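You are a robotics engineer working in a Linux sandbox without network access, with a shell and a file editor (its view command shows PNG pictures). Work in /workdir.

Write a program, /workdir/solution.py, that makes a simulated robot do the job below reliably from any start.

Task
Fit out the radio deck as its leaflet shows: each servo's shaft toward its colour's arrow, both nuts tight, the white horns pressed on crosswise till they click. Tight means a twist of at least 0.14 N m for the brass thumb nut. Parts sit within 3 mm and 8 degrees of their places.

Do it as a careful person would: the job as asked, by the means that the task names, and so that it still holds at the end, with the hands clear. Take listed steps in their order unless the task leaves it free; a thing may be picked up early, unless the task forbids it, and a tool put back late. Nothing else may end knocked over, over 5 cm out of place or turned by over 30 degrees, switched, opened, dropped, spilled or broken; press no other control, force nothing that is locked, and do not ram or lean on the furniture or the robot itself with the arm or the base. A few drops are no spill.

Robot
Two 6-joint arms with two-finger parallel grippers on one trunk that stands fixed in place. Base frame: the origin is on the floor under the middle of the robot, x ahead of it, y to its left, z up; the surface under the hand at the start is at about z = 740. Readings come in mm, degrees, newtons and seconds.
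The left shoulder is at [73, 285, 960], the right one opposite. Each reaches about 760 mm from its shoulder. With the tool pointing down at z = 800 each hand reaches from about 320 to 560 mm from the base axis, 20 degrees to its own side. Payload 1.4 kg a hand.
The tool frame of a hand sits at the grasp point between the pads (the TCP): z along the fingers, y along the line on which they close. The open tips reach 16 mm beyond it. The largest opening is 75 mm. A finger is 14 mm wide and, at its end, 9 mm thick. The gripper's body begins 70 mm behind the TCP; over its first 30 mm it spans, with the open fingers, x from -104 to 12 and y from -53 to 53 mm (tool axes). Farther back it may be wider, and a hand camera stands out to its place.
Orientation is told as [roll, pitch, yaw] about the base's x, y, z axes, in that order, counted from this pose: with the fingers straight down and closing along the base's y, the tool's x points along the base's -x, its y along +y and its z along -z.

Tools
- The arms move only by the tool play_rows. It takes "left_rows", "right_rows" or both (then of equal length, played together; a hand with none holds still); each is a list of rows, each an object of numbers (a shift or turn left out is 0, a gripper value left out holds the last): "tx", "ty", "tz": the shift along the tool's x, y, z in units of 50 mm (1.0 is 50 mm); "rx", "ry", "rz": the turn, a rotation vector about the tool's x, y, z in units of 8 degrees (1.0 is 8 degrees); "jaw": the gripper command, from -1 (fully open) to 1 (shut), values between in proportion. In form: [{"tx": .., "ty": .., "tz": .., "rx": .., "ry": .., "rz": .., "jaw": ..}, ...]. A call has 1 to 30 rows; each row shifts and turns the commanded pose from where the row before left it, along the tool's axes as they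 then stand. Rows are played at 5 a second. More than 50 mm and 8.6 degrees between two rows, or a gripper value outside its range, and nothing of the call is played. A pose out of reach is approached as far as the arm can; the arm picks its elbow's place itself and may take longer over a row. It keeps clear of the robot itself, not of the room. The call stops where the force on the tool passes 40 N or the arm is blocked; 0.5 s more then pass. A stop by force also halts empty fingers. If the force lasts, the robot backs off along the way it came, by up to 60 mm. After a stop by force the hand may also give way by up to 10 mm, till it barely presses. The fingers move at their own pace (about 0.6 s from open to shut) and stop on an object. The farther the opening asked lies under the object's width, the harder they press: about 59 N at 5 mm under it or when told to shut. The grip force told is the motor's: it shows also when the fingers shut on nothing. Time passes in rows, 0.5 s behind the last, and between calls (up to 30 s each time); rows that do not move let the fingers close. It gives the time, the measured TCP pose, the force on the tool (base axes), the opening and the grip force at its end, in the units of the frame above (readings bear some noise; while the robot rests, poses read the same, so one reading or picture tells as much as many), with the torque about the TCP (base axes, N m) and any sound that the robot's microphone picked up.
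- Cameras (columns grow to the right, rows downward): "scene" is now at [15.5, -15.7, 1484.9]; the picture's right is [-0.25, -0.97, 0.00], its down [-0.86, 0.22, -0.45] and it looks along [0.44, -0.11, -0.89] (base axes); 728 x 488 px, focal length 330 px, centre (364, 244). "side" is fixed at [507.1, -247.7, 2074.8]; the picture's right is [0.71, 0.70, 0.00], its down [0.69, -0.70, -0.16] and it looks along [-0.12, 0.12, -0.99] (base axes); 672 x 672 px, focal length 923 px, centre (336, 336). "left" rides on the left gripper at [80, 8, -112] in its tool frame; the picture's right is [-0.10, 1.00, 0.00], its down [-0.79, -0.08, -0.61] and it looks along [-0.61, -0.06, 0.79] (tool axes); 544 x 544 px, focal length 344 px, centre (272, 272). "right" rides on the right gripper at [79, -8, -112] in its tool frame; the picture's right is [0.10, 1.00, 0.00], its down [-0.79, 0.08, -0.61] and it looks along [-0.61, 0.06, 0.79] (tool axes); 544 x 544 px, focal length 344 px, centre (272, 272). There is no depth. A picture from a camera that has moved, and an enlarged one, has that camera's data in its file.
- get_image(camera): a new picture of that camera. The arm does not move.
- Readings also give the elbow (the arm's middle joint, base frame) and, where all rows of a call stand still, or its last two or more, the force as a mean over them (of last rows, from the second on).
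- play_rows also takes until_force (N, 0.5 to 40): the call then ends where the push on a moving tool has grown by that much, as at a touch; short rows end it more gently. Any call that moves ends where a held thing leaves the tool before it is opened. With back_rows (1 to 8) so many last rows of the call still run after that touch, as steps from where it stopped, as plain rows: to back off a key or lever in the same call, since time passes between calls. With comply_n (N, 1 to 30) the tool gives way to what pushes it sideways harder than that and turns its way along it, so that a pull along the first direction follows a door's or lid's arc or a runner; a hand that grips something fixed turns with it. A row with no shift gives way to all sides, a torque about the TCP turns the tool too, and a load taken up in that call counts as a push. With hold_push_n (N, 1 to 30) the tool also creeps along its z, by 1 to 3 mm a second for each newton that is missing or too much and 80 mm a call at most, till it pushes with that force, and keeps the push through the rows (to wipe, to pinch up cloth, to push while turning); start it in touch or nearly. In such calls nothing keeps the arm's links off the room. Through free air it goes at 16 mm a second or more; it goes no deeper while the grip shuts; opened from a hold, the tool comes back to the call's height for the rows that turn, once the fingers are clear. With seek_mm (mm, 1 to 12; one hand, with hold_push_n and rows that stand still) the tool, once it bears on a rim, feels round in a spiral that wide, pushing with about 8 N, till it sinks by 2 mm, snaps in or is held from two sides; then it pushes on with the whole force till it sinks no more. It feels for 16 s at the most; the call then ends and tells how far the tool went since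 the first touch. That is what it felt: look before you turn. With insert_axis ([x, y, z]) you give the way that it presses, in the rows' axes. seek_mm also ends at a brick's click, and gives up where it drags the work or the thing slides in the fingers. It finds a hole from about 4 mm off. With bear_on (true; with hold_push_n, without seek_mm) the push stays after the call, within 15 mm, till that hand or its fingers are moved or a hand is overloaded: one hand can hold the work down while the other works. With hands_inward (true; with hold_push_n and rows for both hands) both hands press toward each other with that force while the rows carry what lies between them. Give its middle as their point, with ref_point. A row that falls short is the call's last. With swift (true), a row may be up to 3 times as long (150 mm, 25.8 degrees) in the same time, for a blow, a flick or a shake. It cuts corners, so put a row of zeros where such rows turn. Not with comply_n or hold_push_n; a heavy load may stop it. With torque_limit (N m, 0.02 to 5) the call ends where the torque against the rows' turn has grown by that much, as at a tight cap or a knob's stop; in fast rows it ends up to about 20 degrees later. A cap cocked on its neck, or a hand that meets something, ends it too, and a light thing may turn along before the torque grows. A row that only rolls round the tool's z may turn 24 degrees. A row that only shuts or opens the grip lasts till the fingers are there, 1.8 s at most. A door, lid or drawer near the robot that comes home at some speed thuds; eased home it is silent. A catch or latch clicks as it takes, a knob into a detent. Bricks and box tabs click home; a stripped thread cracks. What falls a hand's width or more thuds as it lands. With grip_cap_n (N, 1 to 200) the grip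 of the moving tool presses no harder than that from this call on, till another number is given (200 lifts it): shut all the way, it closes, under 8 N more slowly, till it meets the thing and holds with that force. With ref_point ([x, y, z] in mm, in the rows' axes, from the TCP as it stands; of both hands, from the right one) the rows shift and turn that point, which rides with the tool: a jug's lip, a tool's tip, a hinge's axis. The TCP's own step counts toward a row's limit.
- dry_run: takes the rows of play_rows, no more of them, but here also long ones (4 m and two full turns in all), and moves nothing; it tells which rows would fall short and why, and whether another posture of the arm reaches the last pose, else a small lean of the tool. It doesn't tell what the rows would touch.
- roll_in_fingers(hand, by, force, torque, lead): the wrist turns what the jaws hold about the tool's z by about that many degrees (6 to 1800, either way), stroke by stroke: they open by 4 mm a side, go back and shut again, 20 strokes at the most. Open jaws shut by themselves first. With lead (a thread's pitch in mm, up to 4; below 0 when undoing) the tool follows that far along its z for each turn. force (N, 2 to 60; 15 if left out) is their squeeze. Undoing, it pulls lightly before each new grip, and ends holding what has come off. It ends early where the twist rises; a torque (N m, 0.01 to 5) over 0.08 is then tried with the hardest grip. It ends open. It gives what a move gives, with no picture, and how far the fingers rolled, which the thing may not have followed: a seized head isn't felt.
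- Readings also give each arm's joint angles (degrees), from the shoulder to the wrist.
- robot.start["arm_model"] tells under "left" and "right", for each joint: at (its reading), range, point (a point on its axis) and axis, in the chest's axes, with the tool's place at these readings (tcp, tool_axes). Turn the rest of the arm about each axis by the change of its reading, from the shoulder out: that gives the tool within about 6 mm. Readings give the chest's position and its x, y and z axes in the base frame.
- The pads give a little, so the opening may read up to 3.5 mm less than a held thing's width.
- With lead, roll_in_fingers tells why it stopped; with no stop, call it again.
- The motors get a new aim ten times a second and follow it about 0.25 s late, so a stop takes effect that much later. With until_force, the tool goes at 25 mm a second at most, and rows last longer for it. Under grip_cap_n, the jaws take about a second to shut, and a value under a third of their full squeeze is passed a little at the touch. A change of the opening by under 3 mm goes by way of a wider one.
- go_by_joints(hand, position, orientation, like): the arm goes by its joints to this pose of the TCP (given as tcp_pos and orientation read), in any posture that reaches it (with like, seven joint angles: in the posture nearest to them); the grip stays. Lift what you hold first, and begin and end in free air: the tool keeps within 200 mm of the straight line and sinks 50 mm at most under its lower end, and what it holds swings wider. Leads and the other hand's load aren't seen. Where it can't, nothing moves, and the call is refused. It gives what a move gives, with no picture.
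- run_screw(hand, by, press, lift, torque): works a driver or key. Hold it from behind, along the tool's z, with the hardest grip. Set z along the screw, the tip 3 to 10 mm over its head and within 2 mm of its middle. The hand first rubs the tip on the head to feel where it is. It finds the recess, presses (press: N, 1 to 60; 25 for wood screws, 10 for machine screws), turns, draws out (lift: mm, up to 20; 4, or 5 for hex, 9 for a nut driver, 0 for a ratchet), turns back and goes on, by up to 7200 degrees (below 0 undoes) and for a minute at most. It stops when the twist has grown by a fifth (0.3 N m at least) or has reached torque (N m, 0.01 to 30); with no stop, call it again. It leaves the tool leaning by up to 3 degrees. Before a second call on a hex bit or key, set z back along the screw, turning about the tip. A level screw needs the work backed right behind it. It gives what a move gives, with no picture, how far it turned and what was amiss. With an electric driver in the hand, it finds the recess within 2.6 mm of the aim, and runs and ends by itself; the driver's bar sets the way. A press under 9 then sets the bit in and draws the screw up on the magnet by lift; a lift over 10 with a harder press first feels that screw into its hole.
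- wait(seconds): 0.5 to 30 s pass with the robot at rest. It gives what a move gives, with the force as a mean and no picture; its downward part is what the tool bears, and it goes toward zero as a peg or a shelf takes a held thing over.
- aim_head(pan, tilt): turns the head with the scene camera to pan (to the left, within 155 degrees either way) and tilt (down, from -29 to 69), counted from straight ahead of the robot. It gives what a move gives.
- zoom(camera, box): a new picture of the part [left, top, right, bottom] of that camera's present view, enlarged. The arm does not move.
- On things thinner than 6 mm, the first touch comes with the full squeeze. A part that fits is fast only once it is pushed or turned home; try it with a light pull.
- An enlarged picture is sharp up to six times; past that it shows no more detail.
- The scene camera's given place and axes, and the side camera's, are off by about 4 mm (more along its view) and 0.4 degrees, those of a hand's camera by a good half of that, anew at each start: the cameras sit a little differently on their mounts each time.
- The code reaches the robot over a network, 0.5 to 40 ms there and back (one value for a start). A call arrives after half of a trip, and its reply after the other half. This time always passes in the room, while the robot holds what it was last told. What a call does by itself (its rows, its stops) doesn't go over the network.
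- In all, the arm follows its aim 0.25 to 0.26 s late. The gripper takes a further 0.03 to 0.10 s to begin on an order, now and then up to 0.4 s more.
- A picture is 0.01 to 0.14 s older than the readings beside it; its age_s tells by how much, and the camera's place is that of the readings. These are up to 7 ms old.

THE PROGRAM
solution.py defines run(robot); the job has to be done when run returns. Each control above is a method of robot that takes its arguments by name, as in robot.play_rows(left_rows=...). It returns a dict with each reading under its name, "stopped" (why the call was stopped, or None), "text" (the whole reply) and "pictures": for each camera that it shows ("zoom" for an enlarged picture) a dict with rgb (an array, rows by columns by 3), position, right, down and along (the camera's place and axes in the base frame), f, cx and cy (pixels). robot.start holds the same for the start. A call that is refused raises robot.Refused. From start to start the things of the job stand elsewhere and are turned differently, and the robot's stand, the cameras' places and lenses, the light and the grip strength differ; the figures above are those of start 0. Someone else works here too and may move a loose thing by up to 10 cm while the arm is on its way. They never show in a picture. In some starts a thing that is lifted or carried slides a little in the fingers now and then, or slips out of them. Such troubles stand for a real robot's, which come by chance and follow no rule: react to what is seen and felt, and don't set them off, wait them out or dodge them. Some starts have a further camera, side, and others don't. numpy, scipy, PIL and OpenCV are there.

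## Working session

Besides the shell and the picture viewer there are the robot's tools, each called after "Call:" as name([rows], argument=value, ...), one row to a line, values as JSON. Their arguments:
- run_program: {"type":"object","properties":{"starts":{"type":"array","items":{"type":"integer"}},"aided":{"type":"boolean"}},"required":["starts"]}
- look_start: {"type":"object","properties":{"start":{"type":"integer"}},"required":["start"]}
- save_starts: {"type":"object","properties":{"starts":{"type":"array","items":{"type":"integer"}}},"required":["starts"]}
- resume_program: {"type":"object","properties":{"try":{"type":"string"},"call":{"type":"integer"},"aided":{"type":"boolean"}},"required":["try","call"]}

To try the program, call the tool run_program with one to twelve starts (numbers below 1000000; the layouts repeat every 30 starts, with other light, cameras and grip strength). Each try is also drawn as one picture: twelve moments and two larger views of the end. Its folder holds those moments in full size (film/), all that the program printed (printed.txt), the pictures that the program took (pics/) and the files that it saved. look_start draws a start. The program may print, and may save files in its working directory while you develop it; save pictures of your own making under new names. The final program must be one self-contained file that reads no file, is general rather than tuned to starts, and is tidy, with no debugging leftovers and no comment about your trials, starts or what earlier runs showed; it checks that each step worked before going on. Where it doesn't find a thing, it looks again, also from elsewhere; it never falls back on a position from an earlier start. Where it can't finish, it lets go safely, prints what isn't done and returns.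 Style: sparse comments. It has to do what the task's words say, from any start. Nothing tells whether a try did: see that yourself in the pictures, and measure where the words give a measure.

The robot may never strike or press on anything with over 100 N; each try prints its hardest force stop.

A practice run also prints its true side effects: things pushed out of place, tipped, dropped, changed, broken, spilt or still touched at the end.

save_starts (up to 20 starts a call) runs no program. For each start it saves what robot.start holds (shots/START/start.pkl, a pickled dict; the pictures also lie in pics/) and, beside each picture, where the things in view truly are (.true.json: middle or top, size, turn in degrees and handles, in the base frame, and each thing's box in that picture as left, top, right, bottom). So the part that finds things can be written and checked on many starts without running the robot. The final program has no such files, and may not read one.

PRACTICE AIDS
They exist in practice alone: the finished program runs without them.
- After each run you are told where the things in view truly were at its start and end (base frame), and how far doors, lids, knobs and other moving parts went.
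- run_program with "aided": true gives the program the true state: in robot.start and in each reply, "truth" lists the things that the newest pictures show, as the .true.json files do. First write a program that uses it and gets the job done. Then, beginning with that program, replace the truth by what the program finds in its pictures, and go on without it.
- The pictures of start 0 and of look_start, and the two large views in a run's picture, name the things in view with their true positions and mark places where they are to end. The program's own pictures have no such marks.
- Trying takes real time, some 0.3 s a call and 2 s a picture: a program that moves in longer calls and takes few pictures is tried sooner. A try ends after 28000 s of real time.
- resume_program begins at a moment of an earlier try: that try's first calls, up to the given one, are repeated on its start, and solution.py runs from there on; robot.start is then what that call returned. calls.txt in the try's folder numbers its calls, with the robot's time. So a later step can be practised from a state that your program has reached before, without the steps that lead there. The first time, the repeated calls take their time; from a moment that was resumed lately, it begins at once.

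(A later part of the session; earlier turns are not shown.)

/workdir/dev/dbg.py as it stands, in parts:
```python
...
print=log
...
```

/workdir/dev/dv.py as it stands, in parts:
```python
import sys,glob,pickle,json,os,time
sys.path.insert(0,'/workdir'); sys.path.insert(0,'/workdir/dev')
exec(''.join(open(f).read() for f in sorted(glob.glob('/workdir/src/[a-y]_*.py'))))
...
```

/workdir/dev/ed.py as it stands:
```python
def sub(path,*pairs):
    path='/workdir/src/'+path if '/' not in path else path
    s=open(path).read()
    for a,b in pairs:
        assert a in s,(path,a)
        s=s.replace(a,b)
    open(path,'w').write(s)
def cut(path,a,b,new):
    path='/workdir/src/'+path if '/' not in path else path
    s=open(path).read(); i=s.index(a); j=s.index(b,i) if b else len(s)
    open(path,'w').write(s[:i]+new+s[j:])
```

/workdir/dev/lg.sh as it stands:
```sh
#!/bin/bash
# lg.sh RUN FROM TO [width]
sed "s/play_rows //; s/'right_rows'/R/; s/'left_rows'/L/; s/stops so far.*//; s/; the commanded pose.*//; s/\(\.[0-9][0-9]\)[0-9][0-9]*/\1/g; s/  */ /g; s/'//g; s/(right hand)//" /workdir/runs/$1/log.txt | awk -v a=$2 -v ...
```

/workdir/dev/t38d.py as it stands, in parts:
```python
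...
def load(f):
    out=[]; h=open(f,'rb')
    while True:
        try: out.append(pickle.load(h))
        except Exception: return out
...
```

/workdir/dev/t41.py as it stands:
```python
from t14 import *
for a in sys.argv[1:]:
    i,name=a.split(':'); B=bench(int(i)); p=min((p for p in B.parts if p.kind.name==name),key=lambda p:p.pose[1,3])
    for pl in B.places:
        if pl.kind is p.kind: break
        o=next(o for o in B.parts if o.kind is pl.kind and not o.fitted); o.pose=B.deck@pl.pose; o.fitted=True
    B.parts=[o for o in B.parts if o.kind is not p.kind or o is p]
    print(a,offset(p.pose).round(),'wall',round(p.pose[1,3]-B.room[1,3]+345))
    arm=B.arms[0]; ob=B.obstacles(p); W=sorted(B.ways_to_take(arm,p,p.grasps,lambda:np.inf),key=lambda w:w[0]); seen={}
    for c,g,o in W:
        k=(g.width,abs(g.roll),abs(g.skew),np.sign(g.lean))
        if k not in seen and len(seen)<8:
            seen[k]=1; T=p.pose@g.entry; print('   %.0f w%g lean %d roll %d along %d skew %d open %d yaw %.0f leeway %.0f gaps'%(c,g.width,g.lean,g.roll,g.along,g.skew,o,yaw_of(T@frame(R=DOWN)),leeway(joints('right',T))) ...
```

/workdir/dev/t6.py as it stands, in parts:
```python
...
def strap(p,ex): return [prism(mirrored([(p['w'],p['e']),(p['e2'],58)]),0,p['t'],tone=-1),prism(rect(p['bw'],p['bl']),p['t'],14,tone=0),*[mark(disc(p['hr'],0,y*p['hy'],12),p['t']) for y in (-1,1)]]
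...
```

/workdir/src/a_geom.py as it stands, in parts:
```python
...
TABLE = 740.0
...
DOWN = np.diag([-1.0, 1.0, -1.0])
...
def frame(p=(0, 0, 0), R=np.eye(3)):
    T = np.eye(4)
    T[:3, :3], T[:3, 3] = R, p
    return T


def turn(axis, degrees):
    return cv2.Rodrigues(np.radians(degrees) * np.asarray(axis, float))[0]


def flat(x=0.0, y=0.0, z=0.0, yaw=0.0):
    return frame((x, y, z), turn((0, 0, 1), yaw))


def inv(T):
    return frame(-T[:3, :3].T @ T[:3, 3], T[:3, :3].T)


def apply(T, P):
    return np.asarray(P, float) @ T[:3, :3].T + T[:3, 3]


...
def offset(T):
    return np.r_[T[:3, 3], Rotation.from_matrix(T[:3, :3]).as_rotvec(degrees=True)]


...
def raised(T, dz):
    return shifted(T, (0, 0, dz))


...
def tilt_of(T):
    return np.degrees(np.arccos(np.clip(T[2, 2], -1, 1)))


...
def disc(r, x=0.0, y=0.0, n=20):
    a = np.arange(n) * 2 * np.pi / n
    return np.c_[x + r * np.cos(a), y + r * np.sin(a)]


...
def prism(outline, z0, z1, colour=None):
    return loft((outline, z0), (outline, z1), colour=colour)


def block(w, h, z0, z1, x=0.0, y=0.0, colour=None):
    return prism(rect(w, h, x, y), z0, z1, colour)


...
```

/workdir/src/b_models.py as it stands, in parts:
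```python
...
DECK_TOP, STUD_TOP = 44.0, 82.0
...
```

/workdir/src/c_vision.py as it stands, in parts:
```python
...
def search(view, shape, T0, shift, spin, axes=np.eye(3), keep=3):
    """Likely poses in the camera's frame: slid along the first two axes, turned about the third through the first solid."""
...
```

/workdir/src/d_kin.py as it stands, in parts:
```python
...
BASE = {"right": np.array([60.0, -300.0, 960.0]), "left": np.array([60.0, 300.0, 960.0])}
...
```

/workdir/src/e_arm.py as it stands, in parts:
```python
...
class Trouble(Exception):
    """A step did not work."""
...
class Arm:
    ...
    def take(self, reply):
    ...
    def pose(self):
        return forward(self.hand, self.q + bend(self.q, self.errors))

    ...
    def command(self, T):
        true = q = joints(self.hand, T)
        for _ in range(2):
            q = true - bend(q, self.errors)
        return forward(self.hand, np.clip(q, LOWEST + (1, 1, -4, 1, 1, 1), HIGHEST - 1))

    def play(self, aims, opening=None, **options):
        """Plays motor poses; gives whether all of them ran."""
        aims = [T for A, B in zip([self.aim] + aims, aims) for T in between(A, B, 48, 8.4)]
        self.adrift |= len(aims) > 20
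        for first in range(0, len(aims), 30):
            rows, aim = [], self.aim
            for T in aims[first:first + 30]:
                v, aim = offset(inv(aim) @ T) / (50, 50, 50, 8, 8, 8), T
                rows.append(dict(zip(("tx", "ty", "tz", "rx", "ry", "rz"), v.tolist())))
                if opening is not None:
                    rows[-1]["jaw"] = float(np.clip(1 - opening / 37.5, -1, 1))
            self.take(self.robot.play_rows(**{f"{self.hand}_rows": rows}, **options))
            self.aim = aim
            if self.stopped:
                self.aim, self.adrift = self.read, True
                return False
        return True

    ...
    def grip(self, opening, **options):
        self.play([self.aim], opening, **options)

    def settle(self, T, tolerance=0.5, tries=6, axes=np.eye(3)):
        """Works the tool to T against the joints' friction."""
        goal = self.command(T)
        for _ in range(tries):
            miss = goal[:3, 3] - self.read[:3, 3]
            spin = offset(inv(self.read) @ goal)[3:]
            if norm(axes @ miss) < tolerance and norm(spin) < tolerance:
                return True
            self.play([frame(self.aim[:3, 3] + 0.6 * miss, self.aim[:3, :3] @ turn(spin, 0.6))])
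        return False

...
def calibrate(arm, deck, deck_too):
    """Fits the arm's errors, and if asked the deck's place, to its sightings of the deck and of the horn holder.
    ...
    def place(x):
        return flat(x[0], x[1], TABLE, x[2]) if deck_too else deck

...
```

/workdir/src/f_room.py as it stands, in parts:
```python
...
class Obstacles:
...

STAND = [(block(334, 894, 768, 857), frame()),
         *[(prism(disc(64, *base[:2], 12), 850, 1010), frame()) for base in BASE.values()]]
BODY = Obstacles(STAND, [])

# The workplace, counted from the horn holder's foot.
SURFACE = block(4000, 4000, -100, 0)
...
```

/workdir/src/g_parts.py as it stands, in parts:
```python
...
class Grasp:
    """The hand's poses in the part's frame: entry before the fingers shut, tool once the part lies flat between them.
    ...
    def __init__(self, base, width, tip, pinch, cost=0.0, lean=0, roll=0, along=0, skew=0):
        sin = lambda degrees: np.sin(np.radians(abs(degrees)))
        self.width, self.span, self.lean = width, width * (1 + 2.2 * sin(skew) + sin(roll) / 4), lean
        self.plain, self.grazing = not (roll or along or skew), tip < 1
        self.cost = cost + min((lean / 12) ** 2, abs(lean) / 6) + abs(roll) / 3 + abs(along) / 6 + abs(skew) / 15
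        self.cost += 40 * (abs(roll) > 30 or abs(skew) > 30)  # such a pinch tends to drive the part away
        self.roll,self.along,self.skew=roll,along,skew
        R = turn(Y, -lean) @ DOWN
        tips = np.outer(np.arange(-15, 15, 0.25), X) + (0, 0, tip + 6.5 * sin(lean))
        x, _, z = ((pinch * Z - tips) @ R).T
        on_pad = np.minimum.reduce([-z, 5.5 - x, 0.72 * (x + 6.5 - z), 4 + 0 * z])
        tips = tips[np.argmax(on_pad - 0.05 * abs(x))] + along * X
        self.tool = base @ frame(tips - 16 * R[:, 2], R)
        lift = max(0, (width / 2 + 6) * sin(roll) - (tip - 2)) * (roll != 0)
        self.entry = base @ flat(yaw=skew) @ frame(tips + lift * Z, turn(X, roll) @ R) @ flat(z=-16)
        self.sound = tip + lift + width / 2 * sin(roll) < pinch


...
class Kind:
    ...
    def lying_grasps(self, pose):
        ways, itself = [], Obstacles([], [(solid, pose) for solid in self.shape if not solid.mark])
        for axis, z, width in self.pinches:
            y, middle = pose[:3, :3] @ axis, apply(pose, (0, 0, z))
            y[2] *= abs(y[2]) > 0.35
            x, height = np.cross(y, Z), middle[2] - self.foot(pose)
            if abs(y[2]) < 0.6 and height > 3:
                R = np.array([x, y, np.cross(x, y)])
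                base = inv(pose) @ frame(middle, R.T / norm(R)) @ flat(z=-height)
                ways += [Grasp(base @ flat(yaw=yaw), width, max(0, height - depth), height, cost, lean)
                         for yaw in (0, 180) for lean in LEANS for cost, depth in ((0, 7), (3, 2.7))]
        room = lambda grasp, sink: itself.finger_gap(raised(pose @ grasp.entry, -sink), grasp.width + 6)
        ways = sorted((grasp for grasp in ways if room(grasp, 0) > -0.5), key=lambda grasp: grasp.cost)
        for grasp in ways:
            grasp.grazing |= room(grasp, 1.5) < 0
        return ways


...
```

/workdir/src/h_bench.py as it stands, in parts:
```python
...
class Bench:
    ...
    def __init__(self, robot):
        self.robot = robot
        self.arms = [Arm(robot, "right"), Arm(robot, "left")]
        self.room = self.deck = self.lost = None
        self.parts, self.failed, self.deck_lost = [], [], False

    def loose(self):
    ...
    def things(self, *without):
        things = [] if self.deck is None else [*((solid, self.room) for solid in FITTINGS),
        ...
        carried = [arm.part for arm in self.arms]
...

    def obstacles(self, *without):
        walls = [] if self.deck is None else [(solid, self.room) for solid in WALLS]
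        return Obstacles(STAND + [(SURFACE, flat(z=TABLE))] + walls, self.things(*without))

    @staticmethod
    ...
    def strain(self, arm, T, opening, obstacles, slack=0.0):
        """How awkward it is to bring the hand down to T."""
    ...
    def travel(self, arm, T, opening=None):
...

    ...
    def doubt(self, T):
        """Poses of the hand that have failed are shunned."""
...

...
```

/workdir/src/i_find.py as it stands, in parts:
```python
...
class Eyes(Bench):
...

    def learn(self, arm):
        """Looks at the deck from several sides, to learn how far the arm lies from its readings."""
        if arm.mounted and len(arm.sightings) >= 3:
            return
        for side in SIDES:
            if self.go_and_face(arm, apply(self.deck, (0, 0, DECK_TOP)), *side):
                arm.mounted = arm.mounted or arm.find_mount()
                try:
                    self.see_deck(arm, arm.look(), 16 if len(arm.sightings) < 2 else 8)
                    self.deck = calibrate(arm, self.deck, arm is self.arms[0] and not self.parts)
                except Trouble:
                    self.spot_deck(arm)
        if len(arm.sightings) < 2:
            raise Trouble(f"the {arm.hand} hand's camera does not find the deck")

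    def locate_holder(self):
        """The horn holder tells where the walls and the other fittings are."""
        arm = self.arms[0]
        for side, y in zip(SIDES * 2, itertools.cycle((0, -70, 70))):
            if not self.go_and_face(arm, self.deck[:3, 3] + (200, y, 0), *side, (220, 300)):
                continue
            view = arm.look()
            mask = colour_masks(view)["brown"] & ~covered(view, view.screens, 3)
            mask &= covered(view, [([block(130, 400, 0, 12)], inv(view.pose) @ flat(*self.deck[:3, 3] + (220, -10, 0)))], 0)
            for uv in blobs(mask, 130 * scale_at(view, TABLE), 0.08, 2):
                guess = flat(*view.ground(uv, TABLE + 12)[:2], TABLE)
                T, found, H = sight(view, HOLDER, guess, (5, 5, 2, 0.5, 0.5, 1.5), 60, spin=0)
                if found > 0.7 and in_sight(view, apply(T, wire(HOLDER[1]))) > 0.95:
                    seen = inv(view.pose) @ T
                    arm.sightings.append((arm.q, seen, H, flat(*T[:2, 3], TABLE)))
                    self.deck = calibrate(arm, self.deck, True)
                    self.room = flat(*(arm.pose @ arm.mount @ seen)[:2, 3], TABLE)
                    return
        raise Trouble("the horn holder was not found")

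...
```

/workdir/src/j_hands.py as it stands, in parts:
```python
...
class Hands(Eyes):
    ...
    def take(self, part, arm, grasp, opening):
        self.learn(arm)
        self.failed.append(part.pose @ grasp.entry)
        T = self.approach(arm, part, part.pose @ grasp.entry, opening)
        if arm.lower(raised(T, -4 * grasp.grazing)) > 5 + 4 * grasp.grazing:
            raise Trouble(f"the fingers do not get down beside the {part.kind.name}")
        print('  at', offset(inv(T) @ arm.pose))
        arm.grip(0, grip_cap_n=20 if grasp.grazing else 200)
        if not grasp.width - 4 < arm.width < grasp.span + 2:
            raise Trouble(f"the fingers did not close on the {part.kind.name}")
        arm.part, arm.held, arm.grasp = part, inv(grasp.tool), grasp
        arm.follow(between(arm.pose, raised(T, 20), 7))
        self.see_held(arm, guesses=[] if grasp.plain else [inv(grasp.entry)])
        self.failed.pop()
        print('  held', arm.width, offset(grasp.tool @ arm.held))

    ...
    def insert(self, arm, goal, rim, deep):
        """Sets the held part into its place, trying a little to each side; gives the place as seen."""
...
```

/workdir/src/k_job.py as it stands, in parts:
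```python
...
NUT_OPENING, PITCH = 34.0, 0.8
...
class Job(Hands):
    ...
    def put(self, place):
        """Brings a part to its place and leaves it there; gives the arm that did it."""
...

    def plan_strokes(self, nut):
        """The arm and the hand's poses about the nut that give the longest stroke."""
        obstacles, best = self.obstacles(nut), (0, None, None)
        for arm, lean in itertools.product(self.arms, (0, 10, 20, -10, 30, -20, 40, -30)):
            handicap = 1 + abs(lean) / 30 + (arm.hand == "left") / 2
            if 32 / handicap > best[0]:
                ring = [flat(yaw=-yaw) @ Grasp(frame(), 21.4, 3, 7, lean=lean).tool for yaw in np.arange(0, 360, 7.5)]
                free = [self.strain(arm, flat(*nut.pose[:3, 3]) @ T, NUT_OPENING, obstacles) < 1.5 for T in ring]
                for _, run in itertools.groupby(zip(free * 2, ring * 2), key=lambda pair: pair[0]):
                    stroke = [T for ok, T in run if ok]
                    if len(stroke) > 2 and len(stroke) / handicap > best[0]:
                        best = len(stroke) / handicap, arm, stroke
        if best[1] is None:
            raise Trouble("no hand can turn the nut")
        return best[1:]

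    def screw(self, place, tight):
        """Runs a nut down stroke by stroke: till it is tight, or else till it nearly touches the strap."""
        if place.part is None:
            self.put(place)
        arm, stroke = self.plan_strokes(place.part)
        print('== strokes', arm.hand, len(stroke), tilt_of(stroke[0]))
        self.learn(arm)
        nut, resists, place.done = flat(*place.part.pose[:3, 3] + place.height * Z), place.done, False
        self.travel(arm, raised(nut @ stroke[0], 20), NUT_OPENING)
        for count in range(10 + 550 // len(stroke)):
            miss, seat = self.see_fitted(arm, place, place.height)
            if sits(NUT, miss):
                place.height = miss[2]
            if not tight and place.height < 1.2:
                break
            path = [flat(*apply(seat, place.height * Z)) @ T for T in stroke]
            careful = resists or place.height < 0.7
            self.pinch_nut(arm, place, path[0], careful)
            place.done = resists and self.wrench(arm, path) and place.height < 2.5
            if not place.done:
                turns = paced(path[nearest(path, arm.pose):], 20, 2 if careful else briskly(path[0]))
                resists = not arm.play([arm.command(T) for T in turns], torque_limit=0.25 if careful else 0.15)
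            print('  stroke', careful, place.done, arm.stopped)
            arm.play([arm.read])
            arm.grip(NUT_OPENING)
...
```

```bash
cd /workdir; python - <<'E'
import pickle
o=pickle.load(open('runs/025_start3/dry.pkl','rb'))
print({t for _,_,t in o if 'short' not in t})
E
head -3 runs/025_start3/log.txt | cut -c1-400; dev/lg.sh 032_start153 1137 1146 330; dev/lg.sh 032_start153 190 216 250
```

```text
{'every row is in reach'}
0 {'stopped': None, 'text': 'right hand would fall short: row 4, 5, 6 (row 4: the arm would meet the other arm; short by 58.0 mm and 23.0 degrees; no clear posture reaches the last pose from here)', 'right hand would fall short': 'row 4, 5, 6 (row 4: the arm would meet the other arm; short by 58.0 mm and 23.0 degrees; no clear posture reaches the last pose from here)', 'pictures': {}}
0 33 right hand would fall short: row 4, 5, 6 (row 4: the arm would meet the other arm; short by 58.0 mm and 23.0 degrees; no clear posture reaches the last pose from here)
0 22 every row is in reach
1137 sight deck 0.89 [ 1.8 -1.3 0.2 -0.4 -0.1 -0.6]
1137 sight nut 0.95 [ 0.1 -0.1 0.5 -0.3 0.3 0. ]
1137 fitted nut by the battery 0.95 [ 0.1 -0. -0.9 -0.3 0.3 0. ]
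1137 == strokes right 29 169.99
1140 sight deck 0.90 [ 1.6 -2.4 -0.3 -0.3 -0.5 -0.3]
1140 sight nut 0.94 [-0.2 -0.5 -0.9 -0.2 -0.5 0. ]
1140 fitted nut by the battery 0.94 [-0.3 -0.5 -2.3 -0.2 -0.5 0. ]
1141 {R: 5} [222.7, -257.1, 841.7] [1.0, 11.2, 106.5] F [-2.1, -1.8, -1.3] T [0.04, -0.04, -0.01] w 34.1 0.1 right hand out of reach, approached as far as the arm can: row 4 (row 4: the arm would meet the robots body; short by 4.0 mm and 0.0 degrees)
1142 {R: 1} [222.9, -256.0, 841.8] [0.9, 11.2, 106.7] F [0.4, 0.1, 0.2] T [-0.02, -0.01, 0.0] w 34.1 0.1 right hand out of reach, approached as far as the arm can: row 1 (row 1: the arm would meet the robots body; short by 5.0 mm and 0.0 degrees)
1143 {R: 1} [222.9, -256.0, 841.8] [0.9, 11.2, 106.7] F [0.6, 0.6, 0.2] T [0.02, 0.01, -0.01] w 34.1 0.1 right hand out of reach, approached as far as the arm can: row 1 (row 1: the arm would meet the robots body; short by 5.0 mm and 0.0 degrees)
1144 {R: 1} [222.9, -256.0, 841.8] [0.9, 11.2, 106.7] F [0.8, -0.3, -0.2] T [0.0, -0.01, 0.01] w 34.1 0.0 right hand out of reach, approached as far as the arm can: row 1 (row 1: the arm would meet the robots body; short by 4.0 mm and 0.0 degrees)
1145 {R: 1, grip_cap_n: 200} [222.6, -257.9, 842.5] [1.1, 11.6, 106.7] F [0.4, -0.9, 0.4] T [-0.07, -0.01, -0.03] w 0.0 41.6
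1145 TROUBLE the fingers did not close on the nut by the battery
1145 Setback: the fingers did not close on the nut by the battery.
1145 Stopped: the fingers did not close on the nut by the battery
190 enter [-0.1 -0.5 3. 0. 0. 0. ] [-0.1 -0. -1.5]
191 enter [ 0.1 -0.5 1.8 -0.1 0. -0.1] [ 0.1 0.1 -1.5]
197 sight deck 1.00 [ 0.7 -1.4 0.2 -0.3 -0. -0.1]
197 sight receiver 1.00 [0.4 0. 0.1 0.4 0.4 0. ]
197 fitted receiver 0.99 [0.4 0. 0.1 0.4 0.4 0. ]
197 == plan battery inf [] [ 190.8 -376.3 740. -0. 0. 62.7]
197 == by relay 13.45
197 == relay battery right 24 0 False [ 190.8 -376.3 740. -0. 0. 62.7] [406.7 -31.4 740. 0. 0. 0. ]
198 {R: 17} [198.6, -367.8, 867.7] [17.0, 0.9, 64.3] F [0.8, 0.4, 0.6] T [0.0, 0.03, -0.06] w 39.4 0.1 right hand out of reach, approached as far as the arm can: row 13 (row 13: the arm would meet the robots body; short by 13.0 mm and 0.0 degrees)
198 TROUBLE the right arm was stopped on its way
198 Setback: the right arm was stopped on its way.
200 == plan battery inf [] [ 190.8 -376.3 740. -0. 0. 62.7]
200 == by relay 16.12
200 == relay battery right 24 -10 False [ 190.8 -376.3 740. -0. 0. 62.7] [406.7 -31.4 740. 0. 0. 120. ]
201 go_by_joints {hand: right, position: [198.72, -367.45, 892.41], orientation: [16.92, 1.00, 64.30], like: [-12.7, -4.5, 0.0, 133.1, 68.4, 87.2, -77.2]} [198.5, -367.0, 891.7] [17.1, 1.0, 64.3] F [0.6, -0.2, -0.7] T [0.02, -0.02, 0.03] w 47.7 0.1
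202 {R: 8} [194.4, -380.5, 861.8] [26.6, 9.3, 68.5] F [-2.4, 1.1, -0.6] T [0.03, -0.03, 0.01] w 33.5 0.0 right hand out of reach, approached as far as the arm can: row 4 (row 4: the arm would meet the robots body; short by 8.0 mm and 0.0 degrees)
202 TROUBLE the right arm was stopped on its way
202 Setback: the right arm was stopped on its way.
204 == plan battery inf [] [ 190.8 -376.3 740. -0. 0. 62.7]
204 == by relay 21.02
204 == relay battery right 24 0 False [ 190.8 -376.3 740. -0. 0. 62.7] [406.7 -31.4 740. 0. 0. 30. ]
205 go_by_joints {hand: right, position: [194.24, -380.44, 893.61], orientation: [26.63, 9.30, 68.50], like: [-11.0, 6.6, 0.0, 127.1, 74.5, 93.5, -76.5]} [194.9, -381.0, 892.5] [26.7, 9.3, 68.4] F [2.9, -1.1, -1.2] T [0.01, -0.04, -0.04] w 41.4 0.1
208 sight battery 0.19 [-13.7 -16.6 -0.9 0.6 -0. 0.4]
208 TROUBLE the battery is not where it was
208 Setback: the battery is not where it was.
210 {R: 6} [197.4, -367.2, 841.7] [17.6, 0.9, 64.3] F [1.2, -0.6, -1.9] T [-0.04, -0.01, 0.04] w 47.4 0.0 right hand out of reach, approached as far as the arm can: row 3 (row 3: the arm would meet the robots body; short by 9.0 mm and 0.0 degrees)
212 {R: 10} [204.2, -369.2, 840.9] [16.1, 0.5, 64.6] F [0.4, -0.2, -0.4] T [-0.06, -0.05, 0.0] w 74.4 0.2 right hand out of reach, approached as far as the arm can: row 1 (row 1: the arm would meet the robots body; short by 42.0 mm and 0.0 degrees)
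212 TROUBLE the right arm was stopped on its way
212 Setback: the right arm was stopped on its way.
215 go_by_joints {hand: right, position: [203.78, -369.10, 892.30], orientation: [16.14, 0.51, 64.60], like: [-13.3, -4.5, 0.0, 132.0, 69.7, 87.1, -78.1]} [202.4, -368.4, 892.2] [16.5, 0.6, 64.8] F [-0.8, -0.3, 1.3] T [-0.03, 0.05, 0.02] w 74.4 0.1
```

```bash
cd /workdir; head -12 src/a_geom.py; cat > /tmp/ed1.py <<'E'
import sys; sys.path.insert(0,'/workdir/dev')
from ed import *
sub('src/g_parts.py',
('''        self.cost += 40 * (abs(roll) > 30 or abs(skew) > 30)  # such a pinch tends to drive the part away
        self.roll,self.along,self.skew=roll,along,skew
        R = turn(Y, -lean) @ DOWN
''','''        self.cost += 40 * (abs(roll) > 30 or abs(skew) > 30)  # such a pinch tends to drive the part away
        self.cost += abs(roll) / 2 * (pinch < 8) + 6 * (self.grazing and lean <= -30)
        self.roll,self.along,self.skew=roll,along,skew
        R, lift = turn(Y, -lean) @ DOWN, max(0, (width / 2 + 6) * sin(roll) - (tip - 2)) * (roll != 0)
        pinch -= lift + width / 2 * sin(roll)  # as the higher finger meets the part
'''),
('''        lift = max(0, (width / 2 + 6) * sin(roll) - (tip - 2)) * (roll != 0)
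        self.entry''','''        self.entry'''),
('''        self.sound = tip + lift + width / 2 * sin(roll) < pinch
''','''        self.sound = tip < pinch
'''),
('''            y[2] *= abs(y[2]) > 0.35
''','''            droop = width / 2 * abs(y[2]) * (abs(y[2]) <= 0.35)
            y[2] *= abs(y[2]) > 0.35
'''),
('''max(0, height - depth), height, cost, lean)''','''max(0, height - depth), height - droop, cost, lean)'''))
sub('src/f_room.py',
('''STAND = [(block(334, 894, 768, 857), frame()),
         *[(prism(disc(64, *base[:2], 12), 850, 1010), frame()) for base in BASE.values()]]
BODY = Obstacles(STAND, [])
''','''STAND = [block(334, 894, 768, 857), *[prism(disc(64, *base[:2], 12), 850, 1010) for base in BASE.values()]]
BODY = Obstacles([(solid, frame()) for solid in STAND], [])
'''))
sub('src/h_bench.py',
('''        self.room = self.deck = self.lost = None
''','''        self.room = self.deck = self.lost = None
        self.stand = frame()
'''),
('''        return Obstacles(STAND + [(SURFACE, flat(z=TABLE))] + walls, self.things(*without))
''','''        walls += [(solid, self.stand) for solid in STAND]
        return Obstacles([(SURFACE, flat(z=TABLE))] + walls, self.things(*without))
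'''))
sub('src/i_find.py',
('''                    self.deck = calibrate(arm, self.deck, arm is self.arms[0] and not self.parts)
''','''                    self.recalibrate(arm, arm is self.arms[0] and not self.parts)
'''),
('''                    self.deck = calibrate(arm, self.deck, True)
''','''                    self.recalibrate(arm, True)
'''),
('''    def learn(self, arm):
''','''    def recalibrate(self, arm, deck_too):
        """Sightings fix how things lie to each other; where the stand lies among them follows from the readings."""
        self.deck = calibrate(arm, self.deck, deck_too)
        if deck_too:
            T = frame(apply(self.deck, DECK_TOP * Z), DOWN)
            self.stand = flat(*(T - arm.command(T))[:2, 3])

    def learn(self, arm):
'''))
sub('src/e_arm.py',
('''    def play(self, aims, opening=None, **options):
''','''    def rows(self, aims, opening):
        jaw = {} if opening is None else {"jaw": float(np.clip(1 - opening / 37.5, -1, 1))}
        steps = [offset(inv(A) @ B) / (50, 50, 50, 8, 8, 8) for A, B in zip([self.aim] + aims, aims)]
        return {f"{self.hand}_rows": [dict(zip(("tx", "ty", "tz", "rx", "ry", "rz"), v.tolist()), **jaw) for v in steps]}

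    def allowed(self, path):
        """How many poses of the path the robot would go through."""
        text = self.robot.dry_run(**self.rows([self.command(T) for T in path[:30]], None))["text"]
        short = re.search(r"fall short: row (\\d+)", text)
        return int(short[1]) - 1 if short else len(path)

    def play(self, aims, opening=None, **options):
'''),
('''            rows, aim = [], self.aim
            for T in aims[first:first + 30]:
                v, aim = offset(inv(aim) @ T) / (50, 50, 50, 8, 8, 8), T
                rows.append(dict(zip(("tx", "ty", "tz", "rx", "ry", "rz"), v.tolist())))
                if opening is not None:
                    rows[-1]["jaw"] = float(np.clip(1 - opening / 37.5, -1, 1))
            self.take(self.robot.play_rows(**{f"{self.hand}_rows": rows}, **options))
            self.aim = aim
''','''            self.take(self.robot.play_rows(**self.rows(aims[first:first + 30], opening), **options))
            self.aim = aims[:first + 30][-1]
'''),
('''    def settle(self, T''','''    def shut_gently(self):
        """Slow fingers do not flick away a part that they meet badly."""
        for _ in range(5):
            before = self.width
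            self.grip(0, grip_cap_n=7)
            if before - self.width < 0.5:
                break
        self.grip(0, grip_cap_n=20)

    def settle(self, T'''))
sub('src/j_hands.py',
('''        arm.grip(0, grip_cap_n=20 if grasp.grazing else 200)
''','''        if part.kind.radius < 20 and (grasp.grazing or not grasp.plain):
            arm.shut_gently()
        else:
            arm.grip(0, grip_cap_n=20 if grasp.grazing else 200)
'''))
cut('src/k_job.py','    def plan_strokes','        for count in range(10 + 550','''    def plan_strokes(self, nut):
        """The arm and the hand's poses about the nut that give the longest stroke."""
        obstacles, centre, best = self.obstacles(nut), flat(*nut.pose[:3, 3]), (0, None, None)
        for arm, lean in itertools.product(self.arms, (0, 10, 20, -10, 30, -20, 40, -30)):
            handicap = 1 + abs(lean) / 30 + (arm.hand == "left") / 2
            if 32 / handicap <= best[0]:
                continue
            ring = [flat(yaw=-yaw) @ Grasp(frame(), 21.4, 3, 7, lean=lean).tool for yaw in np.arange(0, 360, 7.5)]
            strains = [self.strain(arm, centre @ T, NUT_OPENING, obstacles) + self.doubt(centre @ T) / 2 for T in ring]
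            for bearable, extra in ((1.5, 0), (6, 1)):
                for _, run in itertools.groupby(zip(strains * 2, ring * 2), key=lambda pair: pair[0] < bearable):
                    stroke = [T for strain, T in run if strain < bearable]
                    if len(stroke) > 2 and len(stroke) / (handicap + extra) > best[0]:
                        best = len(stroke) / (handicap + extra), arm, stroke
        if best[1] is None:
            raise Trouble("no hand can turn the nut")
        return best[1:]

    def trim(self, arm, nut, stroke):
        """The part of a stroke near the robot's own body that the robot allows."""
        middle = len(stroke) // 2
        self.travel(arm, raised(nut @ stroke[middle], 20), NUT_OPENING)
        back, on = (arm.allowed([raised(nut @ T, -4) for T in half]) for half in (stroke[middle::-1], stroke[middle:]))
        if back + on < 4:
            self.failed.append(nut @ stroke[middle])
            raise Trouble("the robot's body is in the way of the stroke")
        return stroke[middle + 1 - back:middle + on]

    def screw(self, place, tight):
        """Runs a nut down stroke by stroke: till it is tight, or else till it nearly touches the strap."""
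        if place.part is None:
            self.put(place)
        arm, stroke = self.plan_strokes(place.part)
        print('== strokes', arm.hand, len(stroke), tilt_of(stroke[0]))
        self.learn(arm)
        nut, resists, place.done = flat(*place.part.pose[:3, 3]), place.done, False
        if nut[0, 3] < 310:
            stroke = self.trim(arm, nut, stroke)
            print('== trimmed', len(stroke))
        self.failed.append(nut @ stroke[0])
        self.travel(arm, raised(nut @ stroke[0], place.height + 20), NUT_OPENING)
''')
sub('src/k_job.py',('place.height < 1.2:','place.height < 0.7:'))
E
cat dev/ed.py; python /tmp/ed1.py; grep -n "calibrate(\|STAND" src/*.py; sed -n '/def screw/,/def pinch_nut/p' src/k_job.py
```

```text
"""Fits out the radio deck: servos, receiver and battery, strap, thumb nuts, horns."""
import contextlib
import itertools

import cv2
import numpy as np
from scipy.ndimage import maximum_filter1d
from scipy.optimize import least_squares
from scipy.spatial import ConvexHull
from scipy.spatial.transform import Rotation

TABLE = 740.0
def sub(path,*pairs):
    path='/workdir/src/'+path if '/' not in path else path
    s=open(path).read()
    for a,b in pairs:
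        assert a in s,(path,a)
        s=s.replace(a,b)
    open(path,'w').write(s)
def cut(path,a,b,new):
    path='/workdir/src/'+path if '/' not in path else path
    s=open(path).read(); i=s.index(a); j=s.index(b,i) if b else len(s)
    open(path,'w').write(s[:i]+new+s[j:])
src/e_arm.py:200:def calibrate(arm, deck, deck_too):
src/f_room.py:50:STAND = [block(334, 894, 768, 857), *[prism(disc(64, *base[:2], 12), 850, 1010) for base in BASE.values()]]
src/f_room.py:51:BODY = Obstacles([(solid, frame()) for solid in STAND], [])
src/h_bench.py:82:        walls += [(solid, self.stand) for solid in STAND]
src/i_find.py:211:            self.deck = calibrate(arm, D if self.deck is None else self.deck, arm is self.arms[0])
src/i_find.py:224:    def recalibrate(self, arm, deck_too):
src/i_find.py:226:        self.deck = calibrate(arm, self.deck, deck_too)
src/i_find.py:240:                    self.recalibrate(arm, arm is self.arms[0] and not self.parts)
src/i_find.py:261:                    self.recalibrate(arm, True)
    def screw(self, place, tight):
        """Runs a nut down stroke by stroke: till it is tight, or else till it nearly touches the strap."""
        if place.part is None:
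            self.put(place)
        arm, stroke = self.plan_strokes(place.part)
        print('== strokes', arm.hand, len(stroke), tilt_of(stroke[0]))
        self.learn(arm)
        nut, resists, place.done = flat(*place.part.pose[:3, 3]), place.done, False
        if nut[0, 3] < 310:
            stroke = self.trim(arm, nut, stroke)
            print('== trimmed', len(stroke))
        self.failed.append(nut @ stroke[0])
        self.travel(arm, raised(nut @ stroke[0], place.height + 20), NUT_OPENING)
        for count in range(10 + 550 // len(stroke)):
            miss, seat = self.see_fitted(arm, place, place.height)
            if sits(NUT, miss):
                place.height = miss[2]
            if not tight and place.height < 0.7:
                break
            path = [flat(*apply(seat, place.height * Z)) @ T for T in stroke]
            careful = resists or place.height < 0.7
            self.pinch_nut(arm, place, path[0], careful)
            place.done = resists and self.wrench(arm, path) and place.height < 2.5
            if not place.done:
                turns = paced(path[nearest(path, arm.pose):], 20, 2 if careful else briskly(path[0]))
                resists = not arm.play([arm.command(T) for T in turns], torque_limit=0.25 if careful else 0.15)
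            print('  stroke', careful, place.done, arm.stopped)
            arm.play([arm.read])
            arm.grip(NUT_OPENING)
            if place.done:
                break
            back = path[nearest(path, arm.pose)::-1]
            place.height -= PITCH * len(back) / 48
            arm.follow([raised(T, 3) for T in back[:1]] + paced([raised(T, 6) for T in back], 20, 1.3 * briskly(path[0])))
        else:
            raise Trouble(f"the {place.name} does not come tight")
        arm.follow(between(arm.pose, raised(arm.pose, 30), 12))

    def pinch_nut(self, arm, place, T, hard):
```

```bash
cd /workdir; sed -i 's/^import itertools$/import itertools\nimport re/' src/a_geom.py; sed -n 1,223p src/i_find.py
```

```text
# ---------------------------------------------------------------- finding things

def sight(view, shape, guess, sigma, reach, screens=(), axes=np.eye(3), spin=None):
    """Finds a shape within reach (mm) of a pose in the room, and with spin (degrees) also turned that far."""
    T0 = inv(view.pose) @ guess
    if spin is None:
        fits = [fit_edges(view, shape, T0, sigma, reach, screens, axes=axes)]
    else:
        fits = [fit_edges(view, shape, T, sigma, max(1.5, reach / 8), screens, axes=axes)
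                for T in search(view, shape, T0, reach, spin, axes)]
    T, found, H = max(fits, key=lambda fit: fit[1])
    return view.pose @ T, found, H


def sight_resting(view, kind, guess, reach, spin, screens, rise=3.0, sway=0.7):
    """Finds a part that rests on something, and so mostly slides about and turns."""
    sway = max(sway, 2.5 * (tilt_of(guess) > 7))
    T, found, _ = sight(view, kind.shape, guess, (3, 3, rise, sway, sway, 5), reach, screens, guess[:3, :3].T, spin)
    return kind.levelled(T), found


def moved(shape, T):
    return [Solid(apply(T, solid.points), solid.colour, solid.mark) for solid in shape]


def covered(view, screens, margin):
    """The pixels behind these shapes, or within margin (px) of them."""
    mask = np.zeros(view.rgb.shape[:2], np.uint8)
    for shape, T in screens:
        for solid in shape:
            P = apply(T, solid.points)
            if P[:, 2].max() > 20:
                P = apply(T, wire(solid, 20))
                cv2.fillConvexPoly(mask, cv2.convexHull(view.pixels(P[P[:, 2] > 15]).astype(np.int32)), 1)
    return cv2.dilate(mask, np.ones((2 * margin + 1,) * 2)) > 0


def colour_masks(view, table=None):
    """How much each pixel has of which colour, judged against the grey table; table: where that is."""
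    L = np.log(view.smooth ** 2 / 255 + 8)
    light = L.mean(-1)
    if table is None:
        table = np.ptp(L, axis=-1) <= np.median(np.ptp(L, axis=-1))
    grey = np.median(L[table], axis=0)
    r, g, b = np.moveaxis(L - grey, -1, 0)
    warm, sunny = r - g, g - b
    pale = np.hypot(warm, sunny) < 0.25
    plain = np.where(table & pale & (light > grey.mean() - 0.5), light, grey.mean())
    above_usual = light - cv2.medianBlur((plain * 40).astype(np.uint8), 51) / 40
    narrow = cv2.morphologyEx(np.maximum(light, light - above_usual), cv2.MORPH_TOPHAT, np.ones((27, 27)))
    return {"red": (warm > 0.5) & (np.abs(sunny) < 0.5 * warm), "green": (warm < -0.35) & (sunny > 0),
            "blue": (sunny < -0.35) & (warm < 0.1), "yellow": (sunny > 0.55) & (np.abs(warm) < 0.5 * sunny),
            "brown": (sunny > 0.2) & (warm > 0.5 * sunny), "black": pale & (above_usual < -0.55),
            "dim": pale & (above_usual < -0.2), "white": pale * np.clip(narrow / 0.2 - 0.2, 0, 1.5)}


def blobs(mask, size, least, most):
    """The middles of patches about size pixels across, the fullest first."""
    share = cv2.GaussianBlur(mask.astype(np.float32), (0, 0), size / 3)
    peaks = (share >= cv2.dilate(share, np.ones((int(size * 0.7) | 1,) * 2))) & (share > least)
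    v, u = np.nonzero(peaks)
    return np.c_[u, v][np.argsort(-share[v, u])[:most]]


def facing(P, yaw, lean, distance):
    """A pose of the hand whose camera sees P, that far ahead of the fingers."""
    R = turn((0, 0, 1), yaw) @ turn((0, 1, 0), -lean) @ DOWN
    return frame(P - R @ (50 - 0.27 * distance, 0, distance), R)


def around(T, points, margin):
    return np.vstack([apply(T, points) + (x, y, 0) for x in (-margin, margin) for y in (-margin, margin)])


def in_sight(view, points, screens=()):
    """The share of these points that the picture shows."""
    P = apply(inv(view.pose), points)
    seen = view.inside(view.pixels(P), 3) & (P[:, 2] > 0)
    for shape, T in (*view.screens, *screens):
        seen &= ~hidden(P, shape, T, 1.0)
    return seen.mean()


def scale_at(view, z):
    """Pixels per mm at that height, in the upper half of the picture."""
    return view.f / (view.pose[2, 3] - z) * 0.9


PATCH = flat(BED_X, -BED_Y, DECK_TOP)
DECK_FACE = moved([DECK[2], DECK[1], *DECK[3:10]], inv(PATCH))


def find_deck(view):
    """Starts from the blue patch, and allows for an arm that is still some degrees off."""
    mask = colour_masks(view)["blue"] & ~covered(view, view.screens, 2)
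    for uv in blobs(mask, 22 * scale_at(view, TABLE + DECK_TOP), 0.4, 4):
        for T in search(view, DECK_FACE, inv(view.pose) @ frame(view.ground(uv, TABLE + DECK_TOP)), 10, 180, keep=2):
            D, found, H = sight(view, DECK, view.pose @ T @ inv(PATCH), (10, 10, 12, 3, 3, 5), 12)
            if found > 0.8 and in_sight(view, apply(D, wire(DECK[1]))) > 0.5 and tilt_of(D) < 12:
                return D, H
    return None, None


FIRST_LOOKOUTS = [flat(x, y, z) @ frame(R=turn((0, 1, 0), -lean) @ DOWN) for x, y, z, lean in (
    (330, -180, 1000, 0), (400, -200, 1000, 15), (260, -100, 1000, 0), (300, -270, 1000, 0), (380, -50, 1020, 20))]
SIDES = ((0, 5), (55, 0), (20, 30), (-55, 0), (-20, -12))


class Eyes(Bench):
    def screens(self, view, *without):
        """What may hide other things in this picture."""
        camera = inv(view.pose)
        return [(part.kind.shape, camera @ part.pose) for part in self.parts
                if part not in without and norm(part.pose[:3, 3] - view.pose[:3, 3]) < 330]

    def bare_deck(self):
        """The deck without the marks that its parts cover."""
        bodies = [(part.kind.bulk[0], inv(part.pose) @ self.deck) for part in self.parts if part.fitted]
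        return [solid for solid in DECK if not (solid.mark and any(body.gap(apply(T, solid.middle)) < 2 for body, T in bodies))]

    def see_deck_with_parts(self, view, reach, spin):
        fitted = [part for part in self.parts if part.fitted]
        shape = self.bare_deck() + [solid for part in fitted for solid in moved(part.kind.shape, inv(self.deck) @ part.pose)]
        return sight(view, shape, self.deck, (9, 9, 6, 2, 2, 3), reach, self.screens(view, *fitted), spin=spin)

    def see_deck(self, arm, view, reach=6.0):
        sigma = np.array([1, 1, 0.7, 0.25, 0.25, 0.3]) * reach
        fit = sight(view, self.bare_deck(), self.deck, sigma, reach, self.screens(view))
        if fit[1] < 0.7:
            fit = max(fit, self.see_deck_with_parts(view, 3 * reach, reach), key=lambda fit: fit[1])
        D, found, H = fit
        self.deck_lost = found < 0.6
        if self.deck_lost:
            raise Trouble("the deck is not where it was")
        arm.sightings.append((arm.q, inv(view.pose) @ D, H, None))
        if reach < 5 and found > 0.7 and abs(yaw_of(inv(self.deck) @ D)) > 1.8:
            self.move_deck(D)
        return D

    def move_deck(self, D):
        D = flat(*D[:2, 3], TABLE, yaw_of(D))
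        for part in self.parts:
            part.pose = D @ inv(self.deck) @ part.pose if part.fitted else part.pose
        self.deck, self.deck_lost = D, False

    def relocate_deck(self):
        for side, (reach, spin) in zip(SIDES, [(12, 4)] + [(110, 45)] * 4):
            if self.deck_lost and self.go_and_face(self.arms[0], apply(self.deck, (0, 0, DECK_TOP)), *side, (220, 300)):
                D, found, _ = self.see_deck_with_parts(self.arms[0].look(), reach, spin)
                if found > 0.7:
                    self.move_deck(D)

    def see_part(self, arm, part, guess, reach, company=()):
        """Gives the part's pose as seen, and moves it there along with its company."""
        kind = part.kind
        view = arm.look(np.vstack([around(one.pose, one.kind.corners, reach) for one in (part, *company)]))
        pose, found = sight_resting(view, kind, guess, reach, min(reach, kind.period / 2), self.screens(view, part))
        if found < 0.7:
            self.forget(part)
            raise Trouble(f"the {kind.name} is not where it was")
        shift = pose[:3, 3] - part.pose[:3, 3]
        part.pose = raised(pose, kind.foot(part.pose) - kind.foot(pose))
        for other in company:
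            T, screens = shifted(other.pose, shift * (0.5, 0.5, 1)), self.screens(view, other)
            if in_sight(view, apply(T, other.kind.wire), screens) > 0.75:
                T, found = sight_resting(view, other.kind, T, reach, 10, screens)
                if found < 0.45:
                    self.forget(other)
                    raise Trouble(f"the {other.kind.name} is not where it was")
                if found > 0.75:
                    other.pose = raised(T, other.kind.foot(other.pose) - other.kind.foot(T))
        return pose

    def see_held(self, arm, view=None, guesses=()):
        """Between the pads a part mostly slides and swings in their plane."""
        arm.check_hold()
        part, axes = arm.part, arm.held[:3, :3].T[:, [2, 0, 1]]
        loose, tight = (2, 2, 0.6, 2, 1, 2), (0.7, 0.7, 0.1, 0.3, 0.1, 1.0)
        found = 0
        if view is not None:
            pose, found, _ = sight(view, part.kind.shape, arm.pose @ arm.held, tight, 3, axes=axes)
        if found < 0.75:
            view = arm.look(around(arm.pose @ arm.held, part.kind.corners, 8))
            for spin, held in itertools.product((None, 25), (arm.held, *guesses)):
                if found < 0.85:
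                    T, share, _ = sight(view, part.kind.shape, arm.pose @ held, loose, 12 if spin else 3, axes=axes, spin=spin)
                    if share > found + 0.03:
                        pose, found = T, share
        if found < 0.55:
            raise Trouble(f"the {part.kind.name} is not in the fingers as it was")
        arm.held, part.pose = inv(arm.pose) @ pose, pose

    def go_and_face(self, arm, P, twist=0, lean=5, distances=(150, 220, 300)):
        """Brings the hand's camera to where it sees P, as near to the given side as there is room."""
        obstacles = self.obstacles()
        bearing = np.degrees(np.arctan2(*(P - BASE[arm.hand])[1::-1]))
        for distance, more, share in itertools.product(distances, (0, 15, 30, -15), (1, 0.4)):
            T = facing(P, bearing + twist * share, lean + more, distance)
            if T[2, 3] > CRUISE - 20 and self.strain(arm, T, 75, obstacles) < 1:
                self.travel(arm, T, 75)
                return True
        return False

    def spot_deck(self, arm):
        view = arm.look()
        D, H = find_deck(view)
        if D is not None:
            arm.sightings.append((arm.q, inv(view.pose) @ D, H, None))
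            self.deck = calibrate(arm, D if self.deck is None else self.deck, arm is self.arms[0])
        return D is not None

    def locate_deck(self):
        arm = self.arms[0]
        for T in [None] + FIRST_LOOKOUTS:
            if T is not None:
                self.travel(arm, T, 75)
            if self.spot_deck(arm):
                self.room = flat(*self.deck[:2, 3] + (195, 95), TABLE)
                return
        raise Trouble("the deck was not found")
```

```bash
cd /workdir; sed -n 264,360p src/i_find.py; cd dev; python t41.py 21:nut 11:horn 17:horn 19:horn 15:nut 2>&1 | cut -c1-150
```

```text
        raise Trouble("the horn holder was not found")

    def forget(self, part):
        self.parts.remove(part)
        self.lost = part

    def missing(self):
        return [kind for kind in KINDS if sum(part.kind is kind for part in self.parts) < kind.count]

    def footings(self, P, margin):
        """The heights at which a thing near P may lie."""
        heights = {TABLE}
        for solid, T in self.things():
            if solid.gap(np.r_[apply(inv(T), P)[:2], solid.middle[2]]) < margin and np.ptp(solid.points[:, :2], axis=0).min() > 14:
                heights.add(apply(T, solid.points)[:, 2].max())
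        return sorted(heights)

    def identify(self, arm, kind, whole, uv, thorough):
        """Looks closely whether there is such a part at this place in the picture, and on which side it lies."""
        P, reach = whole.ground(uv, TABLE + 12), kind.patch[2]
        view = arm.look(around(frame(P), [(0, 0, 0)], kind.radius + reach), 90)
        screens, obstacles, heights = self.screens(view), self.obstacles(), self.footings(P, 30 if thorough else 15)
        if kind.count > 1 and STRAP in self.missing():
            heights.append(TABLE + STRAP.height(frame()))

        def judge(guess, z, reach, spin, **freedom):
            T, found = sight_resting(view, kind, guess, reach, spin, screens, **freedom)
            middle, eye = apply(T, kind.shape[0].middle), apply(inv(T), view.pose[:3, 3])
            found -= abs(kind.foot(T) - z) / 100 + 0.1 * (z != self.footings(middle, 0)[-1]) + 0.08 * (eye[2] < 60)
            found -= 0.05 * (tilt_of(T) > 12)
            if self.lost and self.lost.kind is kind:  # on its side it may look alike both ways round
                found += 0.1 * T[:2, 2] @ self.lost.pose[:2, 2]
            T = raised(T, z - kind.foot(T))
            found -= max(0, -obstacles.gap(apply(raised(T, 1), kind.wire)).min()) / 25
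            return found * (in_sight(view, apply(T, kind.corners), screens) > 0.7), T, z

        def trials(R, spin):
            return [judge(kind.laid(R, np.r_[whole.ground(uv, z + 0.7 * kind.height(frame(R=R)))[:2], z]), z, reach, spin, rise=1.5)
                    for z in heights]

        best = lambda: max(tried, key=lambda trial: trial[0])
        tried = trials(np.eye(3), kind.period / 2)
        doubtful = kind.radius < 20 or best()[0] < 0.8
        for R, yaw in itertools.product(kind.rests[1:], range(0, 360, 90)):
            if doubtful and (0 if thorough else 0.55) < best()[0] < 0.9:
                tried += trials(turn(Z, yaw) @ R, 45)
        if thorough and 0.45 < best()[0] < 0.85:
            tried.append(judge(*best()[1:], 8, None, rise=8, sway=20))
        worth, T, _ = best()
        if worth > 0.72:
            self.parts.append(Part(kind, T))
        return worth > 0.72

    def scan(self, arm, thorough):
        """Adds the missing parts that the hand's camera shows."""
        view = arm.look()
        camera, pixels = inv(view.pose), np.indices(view.size).T
        ground = view.ground(pixels, TABLE + 8)[..., :2] - self.room[:2, 3]
        free = ((ground > WORK_AREA[0]) & (ground < WORK_AREA[1])).all(-1) & ~covered(view, view.screens, 4)
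        table = free & ~covered(view, [(DECK, camera @ self.deck)], 3)
        if table.mean() < 0.01:
            return
        masks = colour_masks(view, table)
        for kind in self.missing():
            colour, size = kind.patch[0], kind.patch[1] * scale_at(view, TABLE)
            untried, failures, mask = (free if thorough else table).copy(), 0, masks[colour]
            if thorough and kind is RECEIVER:  # its label may lie out of sight
                mask = mask + masks["dim"] * ~covered(view, [([solid], camera @ T) for solid, T in self.things()], 8)
            while kind in self.missing() and failures < 2 + 2 * thorough:
                known = [(part.kind.bulk, camera @ part.pose) for part in self.parts
                         if any(solid.colour == colour for solid in part.kind.shape)]
                known.append(([solid for solid in DECK if solid.colour == colour], camera @ self.deck))
                spots = blobs(mask * (untried & ~covered(view, known, 4)), size, 0.1, 1)
                if not len(spots):
                    break
                if in_sight(view, around(frame(view.ground(spots[0], TABLE + 15)), [(0, 0, 0)], kind.patch[1] / 3)) > 0.7:
                    failures += not self.identify(arm, kind, view, spots[0], thorough)
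                untried &= norm(pixels - spots[0]) > 0.7 * size

    def survey(self):
        """Looks over the table, from more and more sides, till no part is missing."""
        arm = self.arms[0]
        spots = [self.room[:3, 3] + (x, y, 0) for x, y in ((-260, -220), (-90, -220), (-90, 20), (-90, 170), (-260, 100))]
        if self.lost:
            last = np.r_[self.lost.middle[:2], TABLE]
            spots = [last] + sorted(spots, key=lambda P: norm(P - last))
        for side in SIDES[:4]:
            for P in spots:
                if self.missing() and self.go_and_face(arm, P, *side, (190, 260, 330)):
                    self.scan(arm, side != SIDES[0] or self.lost is not None)
21:nut [ 283. -463.  740.    0.    0.  101.] wall 32
   11 w21.4 lean -35 roll 0 along 4 skew 0 open 35 yaw 26 leeway 32 gaps [4. 8.]
   14 w21.4 lean -20 roll -8 along 4 skew 0 open 36 yaw 25 leeway 54 gaps [ 3. 10.]
   21 w21.4 lean 50 roll 0 along -4 skew 0 open 35 yaw -64 leeway 7 gaps [4. 5.]
   22 w21.4 lean 50 roll -8 along 0 skew 0 open 36 yaw -60 leeway 13 gaps [3. 7.]
11:horn [ 483. -460.  740.    0.    0.   30.] wall 35
   26 w36 lean 50 roll 0 along 0 skew 0 open 50 yaw -60 leeway 52 gaps [4. 2.]
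   54 w10.5 lean 0 roll -16 along 8 skew 0 open 18 yaw 30 leeway 55 gaps [3. 4.]
   56 w12.2 lean 45 roll 0 along -5 skew 54 open 47 yaw -96 leeway 31 gaps [ 4. 11.]
   63 w12.2 lean -30 roll 0 along 5 skew 54 open 47 yaw 84 leeway 30 gaps [4. 5.]
   63 w10.5 lean -10 roll -16 along -8 skew 0 open 18 yaw 29 leeway 44 gaps [3. 0.]
17:horn [ 532. -572.  740.   -0.   -0. -124.] wall 23
   67 w12.2 lean -35 roll 0 along 5 skew 36 open 41 yaw 92 leeway 7 gaps [4. 3.]
19:horn [ 511. -280.  740.    0.    0.  138.] wall 165
   0 w36 lean 0 roll 0 along 0 skew 0 open 50 yaw 48 leeway 33 gaps [ 4. 19.]
   0 w36 lean 5 roll 0 along 0 skew 0 open 50 yaw 48 leeway 40 gaps [ 4. 28.]
   2 w12.2 lean 0 roll 0 along 0 skew 0 open 26 yaw -42 leeway 33 gaps [ 4. 16.]
   3 w12.2 lean 5 roll 0 along 0 skew 0 open 26 yaw -42 leeway 40 gaps [ 4. 25.]
   4 w12.2 lean 0 roll 0 along 0 skew -18 open 34 yaw -60 leeway 36 gaps [ 4. 29.]
   4 w12.2 lean -5 roll 0 along 0 skew -18 open 34 yaw -60 leeway 31 gaps [ 4. 22.]
   4 w12.2 lean 5 roll 0 along 0 skew -18 open 34 yaw -60 leeway 40 gaps [ 4. 36.]
   10 w12.2 lean 0 roll 8 along 0 skew 0 open 26 yaw -42 leeway 44 gaps [ 3. 25.]
15:nut [ 525. -424.  740.    0.    0.  165.] wall 21
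   15 w21.4 lean 50 roll 0 along 0 skew 0 open 35 yaw -90 leeway 31 gaps [4. 7.]
   17 w21.4 lean -35 roll 0 along 4 skew 0 open 35 yaw 90 leeway 30 gaps [4. 5.]
   22 w21.4 lean 50 roll -8 along 0 skew 0 open 36 yaw -86 leeway 28 gaps [3. 7.]
```

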